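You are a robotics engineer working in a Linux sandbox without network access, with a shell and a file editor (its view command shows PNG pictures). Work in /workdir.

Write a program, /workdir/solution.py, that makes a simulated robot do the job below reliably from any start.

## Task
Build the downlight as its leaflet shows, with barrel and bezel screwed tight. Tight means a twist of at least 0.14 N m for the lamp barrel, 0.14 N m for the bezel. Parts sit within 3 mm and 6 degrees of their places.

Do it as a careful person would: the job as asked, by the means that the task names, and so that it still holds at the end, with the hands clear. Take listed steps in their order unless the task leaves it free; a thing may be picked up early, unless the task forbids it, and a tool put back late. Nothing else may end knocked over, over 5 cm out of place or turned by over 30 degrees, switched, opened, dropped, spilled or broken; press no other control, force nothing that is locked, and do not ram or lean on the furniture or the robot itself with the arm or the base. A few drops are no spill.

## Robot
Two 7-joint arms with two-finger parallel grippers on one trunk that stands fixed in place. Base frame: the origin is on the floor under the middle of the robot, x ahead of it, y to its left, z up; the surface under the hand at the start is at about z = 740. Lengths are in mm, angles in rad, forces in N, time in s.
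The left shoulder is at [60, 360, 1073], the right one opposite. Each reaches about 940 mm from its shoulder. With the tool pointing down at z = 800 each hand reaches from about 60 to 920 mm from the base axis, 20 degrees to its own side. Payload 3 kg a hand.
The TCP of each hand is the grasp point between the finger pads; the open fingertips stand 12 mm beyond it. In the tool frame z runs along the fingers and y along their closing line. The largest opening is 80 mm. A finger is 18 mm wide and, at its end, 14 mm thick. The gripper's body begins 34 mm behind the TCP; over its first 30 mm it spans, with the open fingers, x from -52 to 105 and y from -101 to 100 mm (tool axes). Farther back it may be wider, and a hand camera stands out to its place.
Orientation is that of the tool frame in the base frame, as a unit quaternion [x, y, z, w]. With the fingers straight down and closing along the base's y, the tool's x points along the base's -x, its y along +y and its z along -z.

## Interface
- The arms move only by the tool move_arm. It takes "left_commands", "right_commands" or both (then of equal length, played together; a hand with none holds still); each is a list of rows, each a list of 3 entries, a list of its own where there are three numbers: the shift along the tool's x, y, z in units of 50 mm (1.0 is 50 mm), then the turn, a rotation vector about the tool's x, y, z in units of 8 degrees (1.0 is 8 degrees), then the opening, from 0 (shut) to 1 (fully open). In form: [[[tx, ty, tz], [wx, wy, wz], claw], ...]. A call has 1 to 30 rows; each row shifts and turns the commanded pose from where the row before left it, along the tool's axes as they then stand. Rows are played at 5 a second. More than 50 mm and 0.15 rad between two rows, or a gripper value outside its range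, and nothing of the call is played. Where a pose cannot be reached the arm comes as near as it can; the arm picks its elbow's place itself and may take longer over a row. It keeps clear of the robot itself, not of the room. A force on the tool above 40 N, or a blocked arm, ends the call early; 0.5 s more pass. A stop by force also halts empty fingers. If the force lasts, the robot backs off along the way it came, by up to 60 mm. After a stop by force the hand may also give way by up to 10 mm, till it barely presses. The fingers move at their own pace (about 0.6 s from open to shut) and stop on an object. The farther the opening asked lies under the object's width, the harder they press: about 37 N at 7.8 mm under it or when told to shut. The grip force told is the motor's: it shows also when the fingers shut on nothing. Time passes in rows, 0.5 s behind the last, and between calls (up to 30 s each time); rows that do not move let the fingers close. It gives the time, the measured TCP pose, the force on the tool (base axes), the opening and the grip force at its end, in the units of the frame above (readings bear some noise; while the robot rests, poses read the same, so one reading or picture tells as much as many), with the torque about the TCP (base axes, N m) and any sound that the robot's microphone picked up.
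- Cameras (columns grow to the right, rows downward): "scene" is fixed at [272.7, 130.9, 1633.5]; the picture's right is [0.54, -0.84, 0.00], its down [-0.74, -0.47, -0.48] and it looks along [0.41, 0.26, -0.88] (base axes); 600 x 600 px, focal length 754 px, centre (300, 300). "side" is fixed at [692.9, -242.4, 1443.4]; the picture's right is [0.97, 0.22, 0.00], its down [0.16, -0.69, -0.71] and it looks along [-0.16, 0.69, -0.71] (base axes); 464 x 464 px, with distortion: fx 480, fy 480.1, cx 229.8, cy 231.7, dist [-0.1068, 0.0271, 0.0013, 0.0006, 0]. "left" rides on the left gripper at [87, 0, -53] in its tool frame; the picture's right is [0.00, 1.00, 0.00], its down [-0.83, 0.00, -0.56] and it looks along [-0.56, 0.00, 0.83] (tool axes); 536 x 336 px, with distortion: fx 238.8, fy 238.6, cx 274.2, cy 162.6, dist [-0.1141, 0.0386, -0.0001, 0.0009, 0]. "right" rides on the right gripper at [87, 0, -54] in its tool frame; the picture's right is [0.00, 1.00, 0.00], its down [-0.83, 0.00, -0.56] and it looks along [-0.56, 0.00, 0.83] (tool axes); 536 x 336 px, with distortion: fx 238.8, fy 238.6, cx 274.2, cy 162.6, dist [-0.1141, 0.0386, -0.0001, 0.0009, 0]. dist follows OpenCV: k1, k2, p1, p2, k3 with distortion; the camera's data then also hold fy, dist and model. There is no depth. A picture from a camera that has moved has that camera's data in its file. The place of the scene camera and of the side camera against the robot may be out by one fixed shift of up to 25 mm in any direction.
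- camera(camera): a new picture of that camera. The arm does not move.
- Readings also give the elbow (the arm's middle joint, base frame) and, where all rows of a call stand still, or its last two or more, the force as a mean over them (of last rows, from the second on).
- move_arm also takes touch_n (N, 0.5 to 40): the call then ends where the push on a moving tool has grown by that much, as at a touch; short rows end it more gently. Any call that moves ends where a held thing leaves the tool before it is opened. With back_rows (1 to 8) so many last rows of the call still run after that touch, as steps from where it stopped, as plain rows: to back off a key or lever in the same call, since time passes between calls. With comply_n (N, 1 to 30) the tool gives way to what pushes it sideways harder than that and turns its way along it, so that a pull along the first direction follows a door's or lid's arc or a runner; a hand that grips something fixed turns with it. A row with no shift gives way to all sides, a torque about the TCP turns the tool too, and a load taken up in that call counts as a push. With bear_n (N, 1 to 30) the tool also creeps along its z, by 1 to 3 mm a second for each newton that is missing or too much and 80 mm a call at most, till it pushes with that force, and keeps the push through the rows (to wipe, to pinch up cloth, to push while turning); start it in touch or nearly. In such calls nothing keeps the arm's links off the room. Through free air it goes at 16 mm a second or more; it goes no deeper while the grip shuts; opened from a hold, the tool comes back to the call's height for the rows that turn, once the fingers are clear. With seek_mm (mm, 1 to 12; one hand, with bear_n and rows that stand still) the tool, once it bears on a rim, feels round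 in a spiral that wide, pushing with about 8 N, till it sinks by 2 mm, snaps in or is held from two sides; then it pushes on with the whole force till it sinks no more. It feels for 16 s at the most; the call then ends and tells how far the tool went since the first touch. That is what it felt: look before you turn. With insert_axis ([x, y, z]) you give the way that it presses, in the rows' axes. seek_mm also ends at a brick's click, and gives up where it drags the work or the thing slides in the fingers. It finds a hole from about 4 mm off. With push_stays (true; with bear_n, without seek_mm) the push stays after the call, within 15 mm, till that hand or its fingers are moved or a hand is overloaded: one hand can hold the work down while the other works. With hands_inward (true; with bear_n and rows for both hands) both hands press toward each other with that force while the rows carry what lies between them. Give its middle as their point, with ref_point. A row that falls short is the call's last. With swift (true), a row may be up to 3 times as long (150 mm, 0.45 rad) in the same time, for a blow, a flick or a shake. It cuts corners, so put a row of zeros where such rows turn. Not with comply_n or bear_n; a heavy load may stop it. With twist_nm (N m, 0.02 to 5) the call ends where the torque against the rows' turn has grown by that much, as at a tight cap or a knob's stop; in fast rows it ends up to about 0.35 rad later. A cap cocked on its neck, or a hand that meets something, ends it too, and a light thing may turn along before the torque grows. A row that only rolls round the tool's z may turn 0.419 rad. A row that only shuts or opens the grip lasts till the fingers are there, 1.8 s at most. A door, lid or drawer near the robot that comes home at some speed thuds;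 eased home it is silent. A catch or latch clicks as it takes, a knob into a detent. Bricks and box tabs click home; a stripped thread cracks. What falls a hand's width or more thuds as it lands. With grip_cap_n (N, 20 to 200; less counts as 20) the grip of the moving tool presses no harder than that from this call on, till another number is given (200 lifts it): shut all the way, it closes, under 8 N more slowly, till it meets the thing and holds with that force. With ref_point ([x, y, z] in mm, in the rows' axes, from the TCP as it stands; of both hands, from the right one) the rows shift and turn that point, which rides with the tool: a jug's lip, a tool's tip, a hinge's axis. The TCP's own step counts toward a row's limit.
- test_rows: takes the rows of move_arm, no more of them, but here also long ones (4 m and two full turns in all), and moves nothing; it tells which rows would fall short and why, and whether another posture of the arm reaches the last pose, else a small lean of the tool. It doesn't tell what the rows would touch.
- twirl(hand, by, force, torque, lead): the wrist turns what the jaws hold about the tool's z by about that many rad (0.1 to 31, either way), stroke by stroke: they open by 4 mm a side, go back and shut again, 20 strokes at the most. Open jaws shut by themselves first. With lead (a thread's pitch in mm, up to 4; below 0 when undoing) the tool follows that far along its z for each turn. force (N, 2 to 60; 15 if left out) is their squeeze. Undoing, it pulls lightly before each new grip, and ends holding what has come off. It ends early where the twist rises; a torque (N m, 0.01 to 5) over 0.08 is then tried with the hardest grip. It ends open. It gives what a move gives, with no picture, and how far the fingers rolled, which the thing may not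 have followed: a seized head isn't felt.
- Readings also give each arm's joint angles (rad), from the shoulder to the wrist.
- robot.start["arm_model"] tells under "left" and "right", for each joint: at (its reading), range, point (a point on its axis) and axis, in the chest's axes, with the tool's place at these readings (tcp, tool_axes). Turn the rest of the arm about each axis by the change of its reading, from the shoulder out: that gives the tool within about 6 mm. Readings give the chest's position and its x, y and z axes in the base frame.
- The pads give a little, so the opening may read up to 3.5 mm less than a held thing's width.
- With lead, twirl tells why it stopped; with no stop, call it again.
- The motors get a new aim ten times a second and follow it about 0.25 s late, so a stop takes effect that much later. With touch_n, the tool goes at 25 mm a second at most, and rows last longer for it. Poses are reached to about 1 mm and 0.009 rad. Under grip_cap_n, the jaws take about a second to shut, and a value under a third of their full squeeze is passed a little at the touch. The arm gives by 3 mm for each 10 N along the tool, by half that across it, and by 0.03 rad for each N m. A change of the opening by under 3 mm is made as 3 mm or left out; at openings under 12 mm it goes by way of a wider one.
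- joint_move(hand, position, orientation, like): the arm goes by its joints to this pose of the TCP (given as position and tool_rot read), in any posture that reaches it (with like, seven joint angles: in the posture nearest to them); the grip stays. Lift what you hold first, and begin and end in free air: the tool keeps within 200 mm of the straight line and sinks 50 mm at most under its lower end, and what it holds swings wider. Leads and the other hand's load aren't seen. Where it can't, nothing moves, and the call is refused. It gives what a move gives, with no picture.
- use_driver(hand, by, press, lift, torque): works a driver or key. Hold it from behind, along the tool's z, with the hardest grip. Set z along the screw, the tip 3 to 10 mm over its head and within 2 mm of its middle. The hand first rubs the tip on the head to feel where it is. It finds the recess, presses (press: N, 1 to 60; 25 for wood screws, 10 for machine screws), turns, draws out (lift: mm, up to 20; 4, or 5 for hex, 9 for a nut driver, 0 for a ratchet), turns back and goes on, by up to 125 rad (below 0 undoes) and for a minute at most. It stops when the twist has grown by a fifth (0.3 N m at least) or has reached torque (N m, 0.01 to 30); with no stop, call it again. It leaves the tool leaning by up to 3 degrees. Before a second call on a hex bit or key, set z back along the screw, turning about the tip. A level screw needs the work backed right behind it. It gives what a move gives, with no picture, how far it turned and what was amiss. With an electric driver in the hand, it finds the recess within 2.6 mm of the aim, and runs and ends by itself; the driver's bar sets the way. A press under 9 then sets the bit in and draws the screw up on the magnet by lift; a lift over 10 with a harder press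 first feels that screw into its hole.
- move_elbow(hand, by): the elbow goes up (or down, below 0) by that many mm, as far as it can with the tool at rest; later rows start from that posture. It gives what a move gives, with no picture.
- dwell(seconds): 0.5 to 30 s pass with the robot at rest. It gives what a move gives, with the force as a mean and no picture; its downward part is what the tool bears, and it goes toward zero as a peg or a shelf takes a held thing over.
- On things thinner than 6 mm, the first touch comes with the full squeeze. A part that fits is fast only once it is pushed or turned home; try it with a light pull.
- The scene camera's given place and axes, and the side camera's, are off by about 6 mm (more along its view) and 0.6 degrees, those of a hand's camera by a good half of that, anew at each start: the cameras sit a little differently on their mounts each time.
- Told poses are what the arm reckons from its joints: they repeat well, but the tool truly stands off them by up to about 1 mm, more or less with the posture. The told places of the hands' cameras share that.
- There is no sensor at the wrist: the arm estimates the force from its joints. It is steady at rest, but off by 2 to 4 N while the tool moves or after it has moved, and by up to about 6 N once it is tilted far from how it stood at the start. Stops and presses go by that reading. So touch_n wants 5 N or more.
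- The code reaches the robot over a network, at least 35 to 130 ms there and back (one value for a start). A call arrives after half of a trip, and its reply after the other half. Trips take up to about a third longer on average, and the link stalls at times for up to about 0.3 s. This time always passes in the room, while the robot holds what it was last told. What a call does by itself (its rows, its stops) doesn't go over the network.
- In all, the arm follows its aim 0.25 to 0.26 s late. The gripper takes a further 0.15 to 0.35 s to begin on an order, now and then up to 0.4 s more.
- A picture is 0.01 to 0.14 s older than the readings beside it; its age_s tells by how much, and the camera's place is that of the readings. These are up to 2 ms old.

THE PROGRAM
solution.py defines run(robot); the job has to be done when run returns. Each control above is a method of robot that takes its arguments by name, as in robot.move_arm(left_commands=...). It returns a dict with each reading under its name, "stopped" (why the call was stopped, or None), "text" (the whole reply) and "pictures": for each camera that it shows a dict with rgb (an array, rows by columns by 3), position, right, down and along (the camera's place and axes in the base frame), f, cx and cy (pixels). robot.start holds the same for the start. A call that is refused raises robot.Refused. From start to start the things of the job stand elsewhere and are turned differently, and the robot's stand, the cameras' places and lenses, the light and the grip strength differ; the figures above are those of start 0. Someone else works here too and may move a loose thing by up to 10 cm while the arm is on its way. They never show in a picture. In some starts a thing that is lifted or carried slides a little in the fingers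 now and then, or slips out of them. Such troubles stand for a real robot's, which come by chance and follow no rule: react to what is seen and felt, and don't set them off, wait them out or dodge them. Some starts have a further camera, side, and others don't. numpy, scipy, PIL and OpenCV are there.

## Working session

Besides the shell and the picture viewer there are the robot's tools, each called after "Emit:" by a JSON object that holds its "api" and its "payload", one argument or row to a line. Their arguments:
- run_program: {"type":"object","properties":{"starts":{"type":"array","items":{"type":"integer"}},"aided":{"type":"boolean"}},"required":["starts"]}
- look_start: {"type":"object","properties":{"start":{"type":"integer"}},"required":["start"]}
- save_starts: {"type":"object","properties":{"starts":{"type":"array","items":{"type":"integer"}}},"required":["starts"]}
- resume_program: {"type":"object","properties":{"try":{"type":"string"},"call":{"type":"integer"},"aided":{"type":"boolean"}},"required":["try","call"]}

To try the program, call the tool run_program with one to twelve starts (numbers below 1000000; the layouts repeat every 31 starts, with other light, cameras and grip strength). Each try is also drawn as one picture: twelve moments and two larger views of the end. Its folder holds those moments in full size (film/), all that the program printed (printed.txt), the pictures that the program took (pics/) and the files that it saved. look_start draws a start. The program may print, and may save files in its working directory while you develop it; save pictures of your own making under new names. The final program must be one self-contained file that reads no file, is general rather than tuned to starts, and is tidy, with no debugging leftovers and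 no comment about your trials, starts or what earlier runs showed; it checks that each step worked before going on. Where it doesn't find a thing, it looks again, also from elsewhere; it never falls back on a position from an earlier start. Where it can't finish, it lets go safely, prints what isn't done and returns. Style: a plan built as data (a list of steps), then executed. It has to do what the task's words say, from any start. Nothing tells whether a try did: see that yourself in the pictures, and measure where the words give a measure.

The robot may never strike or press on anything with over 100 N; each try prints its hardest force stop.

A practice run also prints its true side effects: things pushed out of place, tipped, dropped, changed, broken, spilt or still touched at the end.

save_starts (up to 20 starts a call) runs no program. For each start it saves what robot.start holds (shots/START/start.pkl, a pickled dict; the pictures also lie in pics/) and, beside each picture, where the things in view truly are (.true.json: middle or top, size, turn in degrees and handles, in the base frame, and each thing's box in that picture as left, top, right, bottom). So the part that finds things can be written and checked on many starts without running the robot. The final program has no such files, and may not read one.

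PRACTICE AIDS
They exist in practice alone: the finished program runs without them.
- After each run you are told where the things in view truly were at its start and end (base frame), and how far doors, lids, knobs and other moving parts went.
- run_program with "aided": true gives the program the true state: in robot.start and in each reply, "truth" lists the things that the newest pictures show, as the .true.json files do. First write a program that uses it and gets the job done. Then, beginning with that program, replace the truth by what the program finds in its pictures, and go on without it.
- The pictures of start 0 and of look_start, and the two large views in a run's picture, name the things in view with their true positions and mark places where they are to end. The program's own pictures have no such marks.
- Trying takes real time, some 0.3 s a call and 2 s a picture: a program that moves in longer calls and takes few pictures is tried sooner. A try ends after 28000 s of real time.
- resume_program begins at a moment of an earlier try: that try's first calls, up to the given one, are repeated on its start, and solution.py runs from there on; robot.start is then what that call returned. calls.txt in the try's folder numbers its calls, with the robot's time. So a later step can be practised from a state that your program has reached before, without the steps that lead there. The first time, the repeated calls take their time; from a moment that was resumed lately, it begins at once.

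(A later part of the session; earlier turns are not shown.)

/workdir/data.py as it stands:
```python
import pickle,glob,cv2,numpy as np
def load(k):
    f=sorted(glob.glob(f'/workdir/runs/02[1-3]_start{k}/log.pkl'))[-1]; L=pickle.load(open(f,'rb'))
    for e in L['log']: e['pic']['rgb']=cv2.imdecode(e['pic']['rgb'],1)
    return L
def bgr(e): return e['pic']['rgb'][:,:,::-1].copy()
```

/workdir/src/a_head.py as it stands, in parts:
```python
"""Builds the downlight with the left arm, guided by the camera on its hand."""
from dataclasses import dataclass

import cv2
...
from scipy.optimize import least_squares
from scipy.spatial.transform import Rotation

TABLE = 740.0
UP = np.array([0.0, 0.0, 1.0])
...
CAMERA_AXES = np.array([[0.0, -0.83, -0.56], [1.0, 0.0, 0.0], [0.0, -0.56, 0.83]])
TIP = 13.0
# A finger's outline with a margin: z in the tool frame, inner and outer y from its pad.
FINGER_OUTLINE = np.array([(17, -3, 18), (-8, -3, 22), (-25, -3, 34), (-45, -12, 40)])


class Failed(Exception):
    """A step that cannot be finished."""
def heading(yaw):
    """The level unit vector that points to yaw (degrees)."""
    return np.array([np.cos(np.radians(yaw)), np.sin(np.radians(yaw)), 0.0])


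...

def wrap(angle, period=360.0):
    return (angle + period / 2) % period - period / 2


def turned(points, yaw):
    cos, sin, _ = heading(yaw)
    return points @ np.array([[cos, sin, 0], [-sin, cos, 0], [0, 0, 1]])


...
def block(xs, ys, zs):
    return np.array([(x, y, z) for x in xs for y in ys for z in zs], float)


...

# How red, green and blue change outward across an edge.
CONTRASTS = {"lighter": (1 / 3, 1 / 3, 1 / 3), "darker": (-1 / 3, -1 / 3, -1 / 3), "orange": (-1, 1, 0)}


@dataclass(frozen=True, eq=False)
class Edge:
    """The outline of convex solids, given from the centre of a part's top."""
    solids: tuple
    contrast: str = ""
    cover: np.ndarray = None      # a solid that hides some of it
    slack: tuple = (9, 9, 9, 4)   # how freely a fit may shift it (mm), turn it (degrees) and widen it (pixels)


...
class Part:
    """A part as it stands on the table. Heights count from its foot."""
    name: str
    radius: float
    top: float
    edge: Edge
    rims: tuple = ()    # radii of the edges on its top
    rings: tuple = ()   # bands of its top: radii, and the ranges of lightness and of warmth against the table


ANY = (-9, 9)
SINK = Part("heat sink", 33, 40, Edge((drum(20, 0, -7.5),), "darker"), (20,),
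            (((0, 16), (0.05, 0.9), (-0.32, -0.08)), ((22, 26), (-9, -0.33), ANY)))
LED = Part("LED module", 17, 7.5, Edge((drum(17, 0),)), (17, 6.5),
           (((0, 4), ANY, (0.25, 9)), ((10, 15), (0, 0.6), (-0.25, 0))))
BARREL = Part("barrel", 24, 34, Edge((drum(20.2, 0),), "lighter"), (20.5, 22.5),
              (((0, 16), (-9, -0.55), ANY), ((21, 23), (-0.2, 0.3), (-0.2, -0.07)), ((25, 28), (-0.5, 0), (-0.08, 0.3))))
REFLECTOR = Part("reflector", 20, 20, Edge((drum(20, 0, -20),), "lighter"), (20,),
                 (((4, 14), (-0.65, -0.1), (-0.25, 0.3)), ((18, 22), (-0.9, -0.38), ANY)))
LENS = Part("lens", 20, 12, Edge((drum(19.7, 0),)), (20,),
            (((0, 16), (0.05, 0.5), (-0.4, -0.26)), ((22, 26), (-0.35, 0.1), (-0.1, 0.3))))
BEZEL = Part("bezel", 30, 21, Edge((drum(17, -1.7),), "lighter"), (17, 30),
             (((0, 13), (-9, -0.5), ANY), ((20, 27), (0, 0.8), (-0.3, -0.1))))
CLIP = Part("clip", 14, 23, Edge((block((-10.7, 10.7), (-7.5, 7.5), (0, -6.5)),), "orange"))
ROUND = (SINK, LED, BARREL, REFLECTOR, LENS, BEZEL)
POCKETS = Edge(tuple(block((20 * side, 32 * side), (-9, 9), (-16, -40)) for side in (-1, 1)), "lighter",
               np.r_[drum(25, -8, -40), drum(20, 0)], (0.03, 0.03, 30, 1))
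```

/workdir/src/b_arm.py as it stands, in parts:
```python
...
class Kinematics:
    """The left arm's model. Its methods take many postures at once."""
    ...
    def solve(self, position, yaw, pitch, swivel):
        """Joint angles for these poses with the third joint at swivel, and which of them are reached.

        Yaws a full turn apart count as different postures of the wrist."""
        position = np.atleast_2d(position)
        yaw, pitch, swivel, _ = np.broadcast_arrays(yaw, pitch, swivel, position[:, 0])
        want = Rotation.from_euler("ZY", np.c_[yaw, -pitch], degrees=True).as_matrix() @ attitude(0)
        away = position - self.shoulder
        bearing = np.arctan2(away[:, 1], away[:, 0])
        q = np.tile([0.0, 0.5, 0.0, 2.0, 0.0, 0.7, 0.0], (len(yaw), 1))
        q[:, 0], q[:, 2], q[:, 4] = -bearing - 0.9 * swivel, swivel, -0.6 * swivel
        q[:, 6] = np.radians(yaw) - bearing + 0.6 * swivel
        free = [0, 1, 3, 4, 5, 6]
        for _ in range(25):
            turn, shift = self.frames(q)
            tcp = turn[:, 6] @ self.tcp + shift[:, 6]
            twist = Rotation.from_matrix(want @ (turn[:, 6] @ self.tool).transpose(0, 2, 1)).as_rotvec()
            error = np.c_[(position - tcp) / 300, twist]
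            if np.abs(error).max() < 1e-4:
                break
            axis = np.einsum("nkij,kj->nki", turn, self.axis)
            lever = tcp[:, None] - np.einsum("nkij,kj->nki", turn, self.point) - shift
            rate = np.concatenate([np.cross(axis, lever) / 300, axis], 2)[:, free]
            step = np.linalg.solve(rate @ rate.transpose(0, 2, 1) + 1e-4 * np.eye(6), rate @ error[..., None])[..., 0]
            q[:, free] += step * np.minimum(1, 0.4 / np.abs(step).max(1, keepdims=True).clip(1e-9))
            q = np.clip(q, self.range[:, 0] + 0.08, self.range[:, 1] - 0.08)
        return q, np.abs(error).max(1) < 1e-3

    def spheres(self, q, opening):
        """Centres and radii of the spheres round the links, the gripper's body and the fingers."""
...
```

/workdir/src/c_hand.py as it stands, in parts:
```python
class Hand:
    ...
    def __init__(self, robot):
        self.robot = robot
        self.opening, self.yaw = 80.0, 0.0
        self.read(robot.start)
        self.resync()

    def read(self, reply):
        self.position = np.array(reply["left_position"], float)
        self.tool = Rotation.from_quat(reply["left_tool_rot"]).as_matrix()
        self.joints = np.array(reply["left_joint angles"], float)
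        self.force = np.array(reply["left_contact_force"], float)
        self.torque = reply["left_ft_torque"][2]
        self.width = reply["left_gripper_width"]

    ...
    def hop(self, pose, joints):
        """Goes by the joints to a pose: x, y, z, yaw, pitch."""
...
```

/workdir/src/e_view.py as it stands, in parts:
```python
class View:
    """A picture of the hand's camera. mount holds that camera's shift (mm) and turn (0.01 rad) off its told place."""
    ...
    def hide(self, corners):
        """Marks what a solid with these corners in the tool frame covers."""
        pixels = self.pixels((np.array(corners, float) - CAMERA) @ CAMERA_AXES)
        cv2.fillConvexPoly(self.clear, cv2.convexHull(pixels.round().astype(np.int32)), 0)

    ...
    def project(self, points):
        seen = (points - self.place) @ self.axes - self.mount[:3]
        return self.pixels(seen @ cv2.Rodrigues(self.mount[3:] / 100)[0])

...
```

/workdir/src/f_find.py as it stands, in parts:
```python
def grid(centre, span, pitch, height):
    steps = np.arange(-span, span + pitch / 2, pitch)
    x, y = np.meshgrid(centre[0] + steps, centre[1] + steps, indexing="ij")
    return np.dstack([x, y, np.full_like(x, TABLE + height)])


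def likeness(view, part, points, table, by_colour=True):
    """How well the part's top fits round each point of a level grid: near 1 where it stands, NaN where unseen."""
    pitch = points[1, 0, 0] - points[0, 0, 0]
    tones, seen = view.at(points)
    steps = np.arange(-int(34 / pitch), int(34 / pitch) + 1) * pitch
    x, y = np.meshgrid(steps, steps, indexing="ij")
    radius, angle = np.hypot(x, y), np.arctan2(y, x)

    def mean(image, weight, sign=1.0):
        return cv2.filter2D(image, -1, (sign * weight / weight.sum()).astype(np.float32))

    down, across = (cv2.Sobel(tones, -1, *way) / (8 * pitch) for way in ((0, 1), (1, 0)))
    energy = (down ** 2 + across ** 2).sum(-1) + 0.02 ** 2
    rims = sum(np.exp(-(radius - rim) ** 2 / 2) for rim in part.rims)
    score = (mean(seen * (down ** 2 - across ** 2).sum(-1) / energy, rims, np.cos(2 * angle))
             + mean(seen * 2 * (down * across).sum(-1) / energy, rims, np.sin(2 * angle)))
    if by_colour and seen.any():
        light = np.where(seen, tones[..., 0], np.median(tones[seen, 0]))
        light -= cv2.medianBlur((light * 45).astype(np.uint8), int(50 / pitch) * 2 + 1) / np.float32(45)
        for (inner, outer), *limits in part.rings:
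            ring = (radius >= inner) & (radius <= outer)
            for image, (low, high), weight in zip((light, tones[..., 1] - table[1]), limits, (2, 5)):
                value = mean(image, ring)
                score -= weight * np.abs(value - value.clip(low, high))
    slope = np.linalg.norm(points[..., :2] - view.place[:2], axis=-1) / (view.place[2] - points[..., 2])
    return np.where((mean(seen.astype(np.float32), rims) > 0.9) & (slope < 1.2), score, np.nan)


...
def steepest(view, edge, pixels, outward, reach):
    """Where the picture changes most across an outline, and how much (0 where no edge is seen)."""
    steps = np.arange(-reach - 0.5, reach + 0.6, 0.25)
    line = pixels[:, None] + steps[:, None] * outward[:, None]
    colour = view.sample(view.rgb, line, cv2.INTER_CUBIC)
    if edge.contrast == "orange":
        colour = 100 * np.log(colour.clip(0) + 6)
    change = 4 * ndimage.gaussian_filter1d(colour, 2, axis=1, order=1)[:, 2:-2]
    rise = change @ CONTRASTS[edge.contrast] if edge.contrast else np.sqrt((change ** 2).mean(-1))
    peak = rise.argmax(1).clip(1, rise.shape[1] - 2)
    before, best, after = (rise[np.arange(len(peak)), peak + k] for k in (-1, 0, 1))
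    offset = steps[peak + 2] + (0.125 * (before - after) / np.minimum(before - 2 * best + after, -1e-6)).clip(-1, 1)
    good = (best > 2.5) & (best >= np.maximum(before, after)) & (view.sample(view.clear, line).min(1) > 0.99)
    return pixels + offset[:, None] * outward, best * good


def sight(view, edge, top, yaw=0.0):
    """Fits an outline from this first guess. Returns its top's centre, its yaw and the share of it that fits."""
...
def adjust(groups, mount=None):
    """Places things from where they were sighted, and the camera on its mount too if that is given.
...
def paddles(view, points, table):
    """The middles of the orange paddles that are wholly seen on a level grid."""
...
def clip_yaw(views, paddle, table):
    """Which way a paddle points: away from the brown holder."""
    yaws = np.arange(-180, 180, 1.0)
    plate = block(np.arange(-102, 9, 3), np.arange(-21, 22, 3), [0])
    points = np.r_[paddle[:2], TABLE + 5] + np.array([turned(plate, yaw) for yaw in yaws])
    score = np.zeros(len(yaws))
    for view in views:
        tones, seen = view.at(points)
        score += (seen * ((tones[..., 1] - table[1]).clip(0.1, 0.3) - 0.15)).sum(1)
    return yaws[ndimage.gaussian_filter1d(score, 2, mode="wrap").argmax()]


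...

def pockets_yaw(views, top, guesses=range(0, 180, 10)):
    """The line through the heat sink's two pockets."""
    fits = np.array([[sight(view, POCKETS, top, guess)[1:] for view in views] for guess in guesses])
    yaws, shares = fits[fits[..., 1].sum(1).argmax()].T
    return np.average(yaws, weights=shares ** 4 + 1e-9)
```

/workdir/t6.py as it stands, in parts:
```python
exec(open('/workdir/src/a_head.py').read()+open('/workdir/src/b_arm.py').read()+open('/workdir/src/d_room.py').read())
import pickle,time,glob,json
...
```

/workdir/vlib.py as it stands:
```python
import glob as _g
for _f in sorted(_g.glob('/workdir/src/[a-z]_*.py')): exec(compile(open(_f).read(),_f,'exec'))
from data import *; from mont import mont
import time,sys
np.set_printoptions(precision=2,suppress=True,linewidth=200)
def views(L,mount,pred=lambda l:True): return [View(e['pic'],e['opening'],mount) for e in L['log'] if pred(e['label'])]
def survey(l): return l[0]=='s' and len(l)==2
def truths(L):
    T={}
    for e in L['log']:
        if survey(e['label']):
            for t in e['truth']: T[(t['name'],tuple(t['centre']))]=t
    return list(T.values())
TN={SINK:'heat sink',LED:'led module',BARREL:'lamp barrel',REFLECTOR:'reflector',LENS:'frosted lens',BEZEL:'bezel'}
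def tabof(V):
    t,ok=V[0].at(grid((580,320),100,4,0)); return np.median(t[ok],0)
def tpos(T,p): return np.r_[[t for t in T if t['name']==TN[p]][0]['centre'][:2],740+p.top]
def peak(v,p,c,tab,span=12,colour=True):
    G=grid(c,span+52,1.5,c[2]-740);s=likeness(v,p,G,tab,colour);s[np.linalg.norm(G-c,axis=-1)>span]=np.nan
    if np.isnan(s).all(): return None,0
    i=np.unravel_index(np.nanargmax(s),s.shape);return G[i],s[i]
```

View /workdir/pics/a.png

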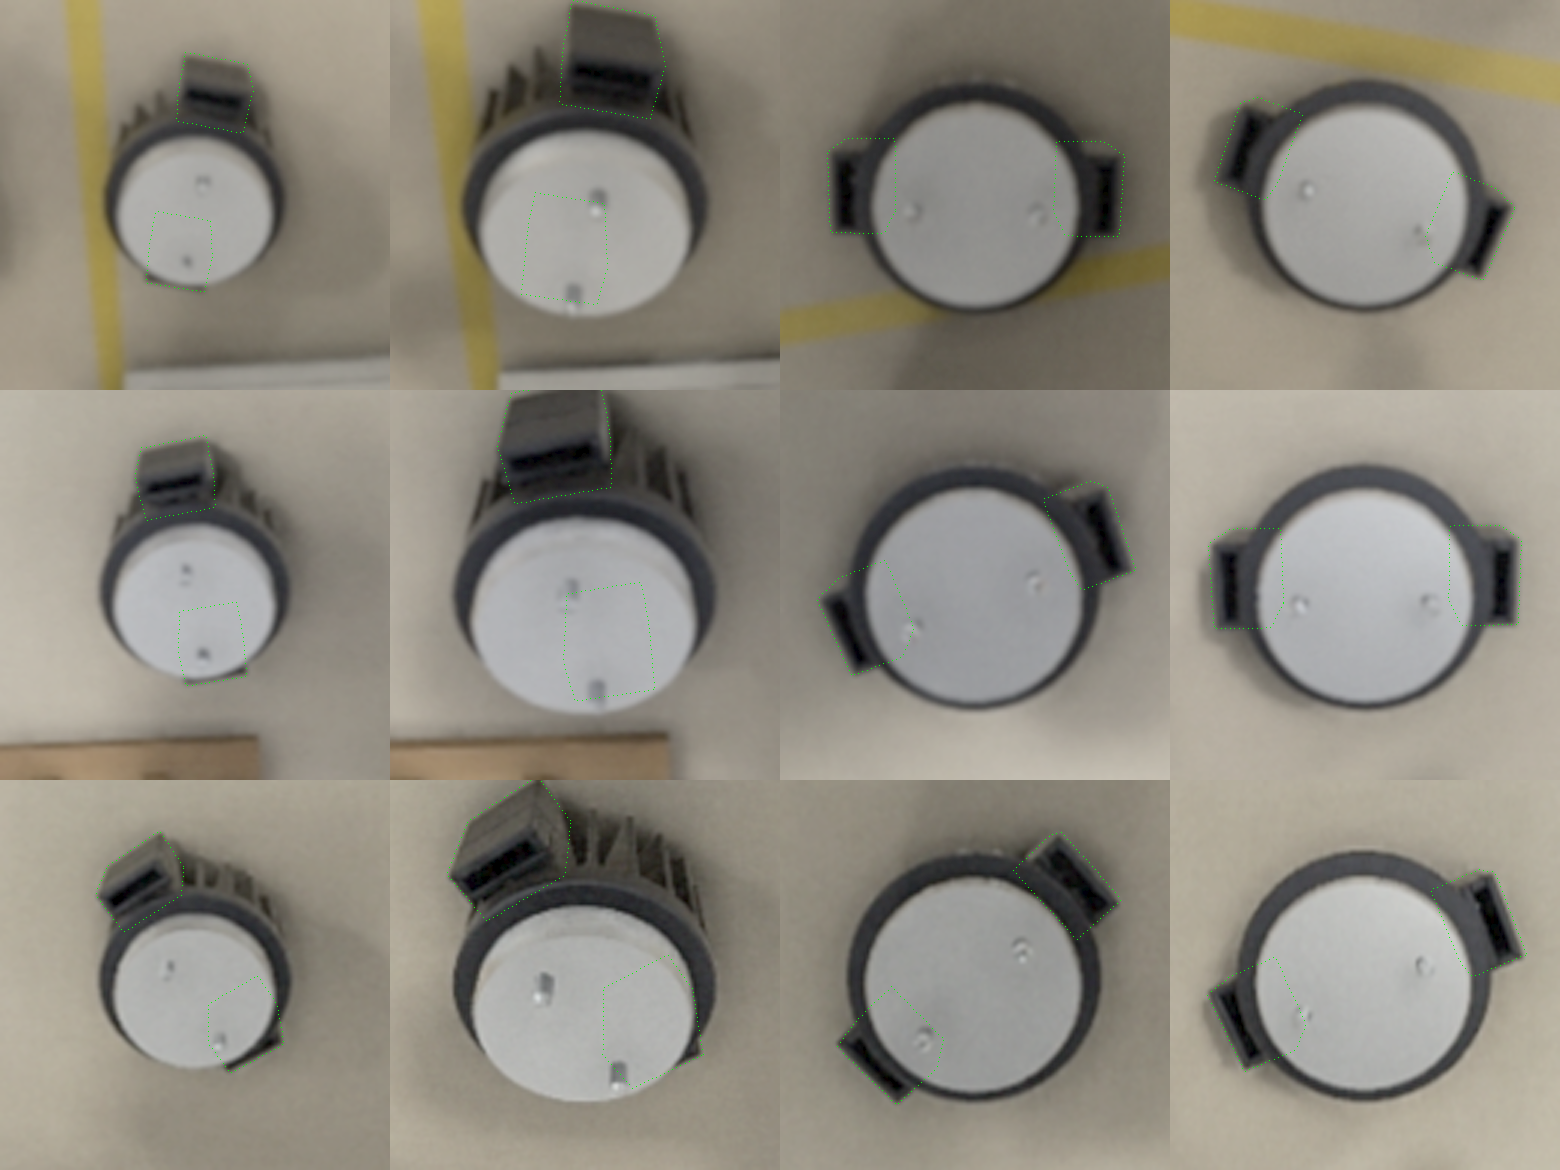

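```bash
cd /workdir && python3 - <<'E'
s=open('src/f_find.py').read()
i=s.index('def pockets_yaw')
s=s[:i]+'''def pockets_yaw(views, top, guesses):
    """The line through the heat sink's two pockets."""
    yaws, shares = np.array([sight(view, POCKETS, top, guess)[1:] for view in views for guess in guesses]).T
    votes = (np.abs(wrap(yaws[:, None] - yaws, 180)) < 2) * shares ** 6 + 1e-12
    best = votes.sum(1).argmax()
    return yaws[best] + np.average(wrap(yaws - yaws[best], 180), weights=votes[best])


'''
open('src/f_find.py','w').write(s)
s=open('src/a_head.py').read()
s=s.replace('from dataclasses import dataclass\n','from dataclasses import dataclass, replace\nfrom itertools import product\n')
s=s.replace('from scipy.spatial.transform import Rotation\n','from scipy.spatial.transform import Rotation\nfrom scipy.stats import siegelslopes\n')
s=s.replace('''CONTRASTS = {"lighter": (1 / 3, 1 / 3, 1 / 3), "darker": (-1 / 3, -1 / 3, -1 / 3), "orange": (-1, 1, 0)}''','')
s=s.replace('# How red, green and blue change outward across an edge.\n\n\n','')
s=s.replace('''    contrast: str = ""
''','''    contrast: int = 0             # 1 where it is lighter outside, -1 where darker, 0 for either
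''')
s=s.replace('"darker")','-1)').replace('"lighter")','1)').replace('"lighter",','1,')
s=s.replace('''CLIP = Part("clip", 14, 23, Edge((block((-10.7, 10.7), (-7.5, 7.5), (0, -6.5)),), "orange"))
ROUND = (SINK, LED, BARREL, REFLECTOR, LENS, BEZEL)
''','''CLIPS = (Part("first clip", 13, 20), Part("second clip", 13, 20))
ROUND = (LED, LENS, SINK, BEZEL, BARREL, REFLECTOR)
PADDLE_REACH, PADDLE_HEIGHT = 55.4, 29.0
''').replace('    edge: Edge\n','    edge: Edge = None\n')
s=s.replace('''def wrap(''','''def bearing(vector):
    return np.degrees(np.arctan2(vector[1], vector[0]))


def apart(one, other):
    """The distance between points as seen from above."""
    return np.linalg.norm(np.asarray(one)[..., :2] - np.asarray(other)[..., :2], axis=-1)


def at_height(point, height):
    return np.array([point[0], point[1], TABLE + height])


def wrap(''')
open('src/a_head.py','w').write(s)
s=open('src/f_find.py').read()
s=s.replace('''    if edge.contrast == "orange":
        colour = 100 * np.log(colour.clip(0) + 6)
''','').replace('change @ CONTRASTS[edge.contrast] if','edge.contrast * change.mean(-1) if')
s=s.replace("slope = np.linalg.norm(points[..., :2] - view.place[:2], axis=-1) /","slope = apart(points, view.place) /")
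s=s.replace("points = np.r_[paddle[:2], TABLE + 5] +","points = at_height(paddle, 5) +")
open('src/f_find.py','w').write(s)
s=open('src/b_arm.py').read()
s=s.replace('bearing = np.arctan2','azimuth = np.arctan2').replace('-bearing - 0.9','-azimuth - 0.9').replace('- bearing + 0.6','- azimuth + 0.6')
open('src/b_arm.py','w').write(s)
E
cat > src/d_room.py <<'E'
class Room:
    """What the arm must keep clear of. Things are posts: x, y, radius, height."""

    def __init__(self, wall):
        self.wall, self.front, self.back = wall, 0.0, 830.0
        self.planes = np.array([[0.0, -1.0, 0.0, wall]])
        self.posts = {}

    def chart(self, views, table):
        """Reads the wall, the leaflet, the table's front edge and the clutter off where the table is bare."""
        points = grid((600, 300), 520, 4, 0)
        bare, shown = np.zeros((2, *points.shape[:2]), bool)
        for view in views:
            tones, seen = view.at(points)
            light, warm, green = cv2.GaussianBlur(tones - table, (0, 0), 0.8).astype(np.float32).transpose(2, 0, 1)
            bare |= seen & (np.hypot(warm, 1.5 * green) < 0.06) & (light > -1)
            shown |= seen
        labels, _ = ndimage.label(ndimage.binary_closing(ndimage.binary_opening(bare), np.ones((5, 5))))
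        bare = labels == np.bincount(labels[labels > 0]).argmax()
        x, y = points[..., 0], points[..., 1]
        self.wall = np.percentile(np.where(bare, y, 0).max(1)[np.abs(x[:, 0] - 580) < 120], 70)
        lanes = np.abs(y[0] - self.wall + 285) < 155
        self.front = np.median(np.where(bare, x, np.inf).min(0)[lanes])
        slant, offset = siegelslopes(np.where(bare, x, 0).max(0)[lanes], y[0, lanes])
        self.back = offset + slant * (self.wall - 285)
        leaflet = np.r_[np.array([-1, slant]) / np.hypot(1, slant) * np.cos(LEAFLET_LEAN), np.sin(LEAFLET_LEAN)]
        self.planes = np.array([[0, -1, 0, self.wall], [*leaflet, -leaflet @ [offset, 0, TABLE]]])
        for name, posts in self.posts.items():
            if name != "clutter":
                bare |= (apart(points[:, :, None], posts) < posts[:, 2] + 8).any(-1)
        clutter = ndimage.binary_opening(shown & ~bare & self.on_table(points), np.ones((8, 8)))
        self.posts["clutter"] = np.array([(*point[:2], 22, 115) for point in points[::4, ::4][clutter[::4, ::4]]
                                          if point[1] > self.wall - 680]).reshape(-1, 4)

    def on_table(self, points):
        feet = points * [1, 1, 0] + TABLE * UP
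        return ((feet @ self.planes[:, :3].T + self.planes[:, 3]).min(-1) > 10) & (points[..., 0] > self.front)

    def clearance(self, centres, radii, spared=()):
        """The least gap between each set of spheres and the room, leaving out the spared things."""
        gap = (centres @ self.planes[:, :3].T + self.planes[:, 3]).min(-1) - radii
        low = centres[..., 2] - radii < TABLE + 150
        for name, posts in self.posts.items():
            if name not in spared and len(posts):
                side = apart(centres[low][:, None], posts) - posts[:, 2]
                above = centres[low][:, 2:] - TABLE - posts[:, 3]
                distance = np.hypot(side.clip(0), above.clip(0)) + np.maximum(side, above).clip(None, 0)
                gap[low] = np.minimum(gap[low], distance.min(-1) - np.broadcast_to(radii, low.shape)[low])
        return gap.min(-1)


class Pilot:
    """Chooses postures and ways that keep the whole arm clear. A pose is x, y, z, yaw, pitch, swivel."""

    def __init__(self, hand):
        self.hand, self.arm = hand, Kinematics(hand.robot.start)
        centres, radii = self.arm.spheres(hand.joints[None], 80)
        self.room = Room(max(530, (centres[0, :, 1] + radii).max() + 5))

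    def check(self, poses, opening, spared=()):
        joints, reached = self.arm.solve(poses[:, :3], *poses[:, 3:].T)
        return joints, np.where(reached, self.room.clearance(*self.arm.spheres(joints, opening), spared), -100)

    def postures(self, stations, yaws, pitches, opening, spared=(), near=0):
        """Each yaw, pitch and swivel that is clear at all of stations(yaw, pitch), the best first."""
        options = np.array(list(product(yaws, pitches, SWIVELS)), float).reshape(-1, 3)
        if not len(options):
            return options
        poses = np.array([[*station, *option] for option in options for station in stations(*option[:2])])
        gap = self.check(poses, opening, spared)[1].reshape(len(options), -1).min(1)
        order = np.argsort(np.abs(options - [near, 0, -0.5]) @ [0.02, 0.4, 4] - gap.clip(None, 25))
        return options[order][gap[order] > 2]

    def travel(self, position, posture, spared=()):
        """Goes to a pose in short hops: straight if that is clear, else by way of the middle of the table."""
        hand, room = self.hand, self.room
        here, goal = np.r_[hand.position, hand.yaw, hand.pitch, hand.joints[2]], np.r_[position, posture]
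        enough = min(15, self.check(np.array([here, goal]), hand.opening, spared)[1].min() - 1)
        middle = [room.back - 220, room.wall - 260, TABLE + 210]
        best = -np.inf
        for swivel in (None, -0.5, 0.0, 0.4, -0.9):
            via = [] if swivel is None else [np.r_[middle, end[3], 0, swivel] for end in (here, goal)]
            legs = zip([here, *via], [*via, goal])
            poses = np.concatenate([np.linspace(a, b, 3 * int((np.abs(b - a) / HOP).max()) + 4)[1:] for a, b in legs])
            joints, gaps = self.check(poses, hand.opening, spared)
            if gaps.min() > best:
                best, way = gaps.min(), zip(poses[2::3], joints[2::3])
            if best > max(enough, 2):
                break
        if best < 15: print("   travel gap", round(best, 1), swivel, goal)  #DBG
        if best < 0:
            raise Failed("no clear way for the arm")
        for pose, joints in way:
            hand.hop(pose, joints)


E
python3 - <<'E'
s=open('/workdir/src/a_head.py').read()
s=s.replace('TIP = 13.0\n','''TIP = 13.0
LEAFLET_LEAN = np.radians(36)
SWIVELS = (-1.3, -0.9, -0.5, -0.1, 0.3)
YAWS = np.arange(-180, 181, 15)
HOP = np.array([150, 150, 150, 60, 30, 0.6])
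''')
open('/workdir/src/a_head.py','w').write(s)
E
cat > src/g_eye.py <<'E'
@dataclass
class Place:
    """Where the centre of a part's top is, and how the part is turned."""
    top: np.ndarray
    yaw: float = 0.0


class Eye:
    """Takes pictures with the hand's camera and finds parts in them."""

    def __init__(self, hand):
        self.hand = hand
        self.mount = np.zeros(6)
        self.table = None

    def look(self):
        view = View(self.hand.robot.camera(camera="left")["pictures"]["left"], self.hand.width, self.mount)
        if self.hand.load is not None:
            view.hide(self.hand.load)
        if self.table is None:
            tones, seen = view.at(grid((580, 320), 100, 4, 0))
            self.table = np.median(tones[seen], 0)
        return view

    def sightings(self, views, part, guess, span):
        """Each view that shows the part within span of the guess, with the pixel of its top's centre."""
        points = grid(guess, span + 52, 1.5, guess[2] - TABLE)
        found = []
        for view in views:
            score = np.nan_to_num(likeness(view, part, points, self.table), nan=-1) * (apart(points, guess) < span)
            if score.max() > 0.35:
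                top, _, share = sight(view, part.edge, points.reshape(-1, 3)[score.argmax()])
                if share > 0.4:
                    found.append((view, view.project(top)))
            print("     sight", part.name, round(score.max(), 2), (round(share, 2), top) if score.max() > .35 else None)  #DBG
        return found

    def locate(self, views, part, guess, span=15):
        """The centre of the part's top near the guess, or None."""
        if part in CLIPS:
            points = grid(guess, span + 20, 0.4, guess[2] - TABLE)
            found = [(view, view.project(paddle)) for view in views for paddle in paddles(view, points, self.table)
                     if apart(paddle, guess) < span]
        else:
            found = self.sightings(views, part, guess, span)
        return adjust([(guess, found)])[0] if found else None

    def search(self, views, part, room, taken):
        """Where on the table the views agree best on the part, away from the taken places, or None."""
        points = grid((room.back - 230, room.wall - 290), 350, 1.5, part.top)
        scores = np.array([likeness(view, part, points, self.table) for view in views])
        seen = np.isfinite(scores)
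        peaks = ndimage.maximum_filter(np.nan_to_num(scores, nan=-9), (1, 9, 9))
        agreed = ndimage.uniform_filter((peaks * seen).sum(0) / (seen.sum(0) + 0.3), 5) * room.on_table(points)
        for place in taken:
            agreed[apart(points, place) < 35] = 0
        print("   search", part.name, round(agreed.max(), 2), points.reshape(-1, 3)[agreed.argmax()])  #DBG
        return points.reshape(-1, 3)[agreed.argmax()] if agreed.max() > 0.4 else None

    def search_paddles(self, views, room, height):
        """The paddles at about this height on which at least two views agree."""
        points = grid((room.back - 230, room.wall - 290), 350, 1.5, height)
        found = np.array([paddle for view in views for paddle in paddles(view, points, self.table)
                          if room.on_table(paddle)]).reshape(-1, 3)
        agreed = []
        while len(found):
            near = apart(found, found[0]) < 15
            if near.sum() > 1:
                agreed.append(found[near].mean(0))
            found = found[~near]
        return agreed


E
python3 - <<'E'
s=open('/workdir/src/f_find.py').read()
s=s.replace('def likeness(view, part, points, table, by_colour=True):','def likeness(view, part, points, table):').replace('if by_colour and seen.any():','if part.rings and seen.any():')
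open('/workdir/src/f_find.py','w').write(s)
s=open('/workdir/src/c_hand.py').read()
s=s.replace('''        self.opening, self.yaw = 80.0, 0.0
''','''        self.opening, self.yaw = 80.0, 0.0
        self.load = None   # corners of what it holds, in the tool frame
''')
open('/workdir/src/c_hand.py','w').write(s)
E
cat > t22.py <<'E'
exec(open('vlib.py').read())
import builtins
def print(*a): pass
for k in range(16):
    L=load(k);eye=Eye(None);V=views(L,eye.mount,survey);T=truths(L);eye.table=tabof(V);t0=time.time()
    room=Room(530);room.chart(V[:1],eye.table);a=(room.wall,room.back,room.front)
    room.chart(V,eye.table);pl={}
    for p in ROUND: pl[p]=eye.search(V,p,room,list(pl.values()))
    G=[(pl[p],eye.sightings(V,p,pl[p],15)) for p in ROUND];tops=adjust(G,eye.mount)
    pd=eye.search_paddles(V,room,20)
    for p,t in zip(ROUND,tops): room.posts[p]=np.array([[*t[:2],p.radius,p.top]])
    for i,t in enumerate(pd):
        y=clip_yaw(V,t,eye.table);room.posts['holder']=np.array([[*(t-d*heading(y))[:2],26,16] for d in(5,25,47,69,89)])
    room.chart(V,eye.table)
    builtins.print(k,np.array(a),np.array([room.wall,room.back,room.front]),L['planes'][0][3],room.planes[1]-L['planes'][1],L['edge'].round(),np.array([apart(t,tpos(T,p)) for p,t in zip(ROUND,tops)]).round(),len(pd),len(room.posts['clutter']),room.posts['clutter'][:,1].max(initial=0)-room.wall,round(time.time()-t0))
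E
python3 t22.py
```

```text
0 [540. 732. 328.] [544. 732. 328.] 550.0 [-0.   -0.01  0.    0.59] [736. 266. 740.] [3. 2. 3. 2. 3. 2.] 2 44 -540.0 6
1 [636. 864. 480.] [644.   907.73 480.  ] 650.0 [ 0.   -0.    0.   -1.69] [911. 363. 740.] [3. 3. 2. 3. 2. 3.] 2 61 -544.0 4
2 [540. 864. 436.] [544. 872. 436.] 550.0 [-0.    0.01  0.    2.65] [864. 277. 740.] [7. 7. 7. 6. 7. 6.] 2 48 -544.0 5
3 [592.   828.86 376.  ] [592.   831.39 376.  ] 600.0 [ 0.   -0.    0.   -1.76] [834. 308. 740.] [3. 2. 3. 3. 3. 2.] 1 74 -540.0 5
4 [688. 708. 284.] [688. 704. 280.] 700.0 [ 0.    0.    0.   -2.43] [707. 432. 740.] [4. 2. 4. 4. 4. 3.] 2 53 -540.0 6
5 [540. 864. 480.] [544.   908.56 480.  ] 550.0 [-0.   -0.01  0.    3.82] [906. 253. 740.] [2. 2. 2. 2. 3. 2.] 2 27 -544.0 5
6 [540. 864. 524.] [540. 924. 528.] 550.0 [-0.   -0.01  0.    2.55] [925. 231. 740.] [5. 5. 4. 5. 5. 4.] 1 27 -540.0 5
7 [544.   863.42 424.  ] [552.   870.83 428.  ] 550.0 [-0.    0.01  0.   -0.16] [868. 275. 740.] [8. 8. 7. 7. 7. 7.] 2 21 -552.0 5
8 [536.   669.03 280.  ] [540.   673.65 232.  ] 550.0 [-0.    0.    0.   -2.57] [674. 280. 740.] [1. 1. 1. 1. 1. 0.] 2 52 -536.0 6
9 [592.   814.13 376.  ] [592.   817.91 380.  ] 600.0 [-0.    0.    0.    0.83] [816. 284. 740.] [3. 3. 3. 3. 3. 3.] 2 48 -572.0 6
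10 [540.   761.63 332.  ] [548.   762.62 332.  ] 550.0 [-0.    0.    0.    0.47] [762. 258. 740.] [3. 4. 3. 3. 4. 4.] 2 44 -548.0 6
11 [536.   717.98 332.  ] [540.  718.5 328. ] 550.0 [-0.   -0.01  0.    1.38] [721. 291. 740.] [3. 2. 3. 3. 3. 3.] 2 17 -540.0 6
12 [540.   854.43 428.  ] [544.   863.99 432.  ] 550.0 [0.  0.  0.  0.4] [873. 312. 740.] [2. 2. 3. 2. 2. 3.] 2 0 -544.0 5
13 [540.   811.02 428.  ] [544.   811.04 428.  ] 550.0 [-0.    0.01  0.   -3.43] [812. 274. 740.] [2. 2. 2. 2. 2. 2.] 1 29 -544.0 6
14 [536.   734.38 332.  ] [544.   735.56 324.  ] 550.0 [-0.   -0.    0.   -3.51] [742. 266. 740.] [6. 5. 5. 4. 6. 5.] 2 27 -540.0 6
15 [548.   717.69 324.  ] [544.   721.27 328.  ] 550.0 [-0.    0.01  0.   -3.52] [726. 222. 740.] [2. 2. 2. 2. 2. 2.] 2 49 -540.0 6
```

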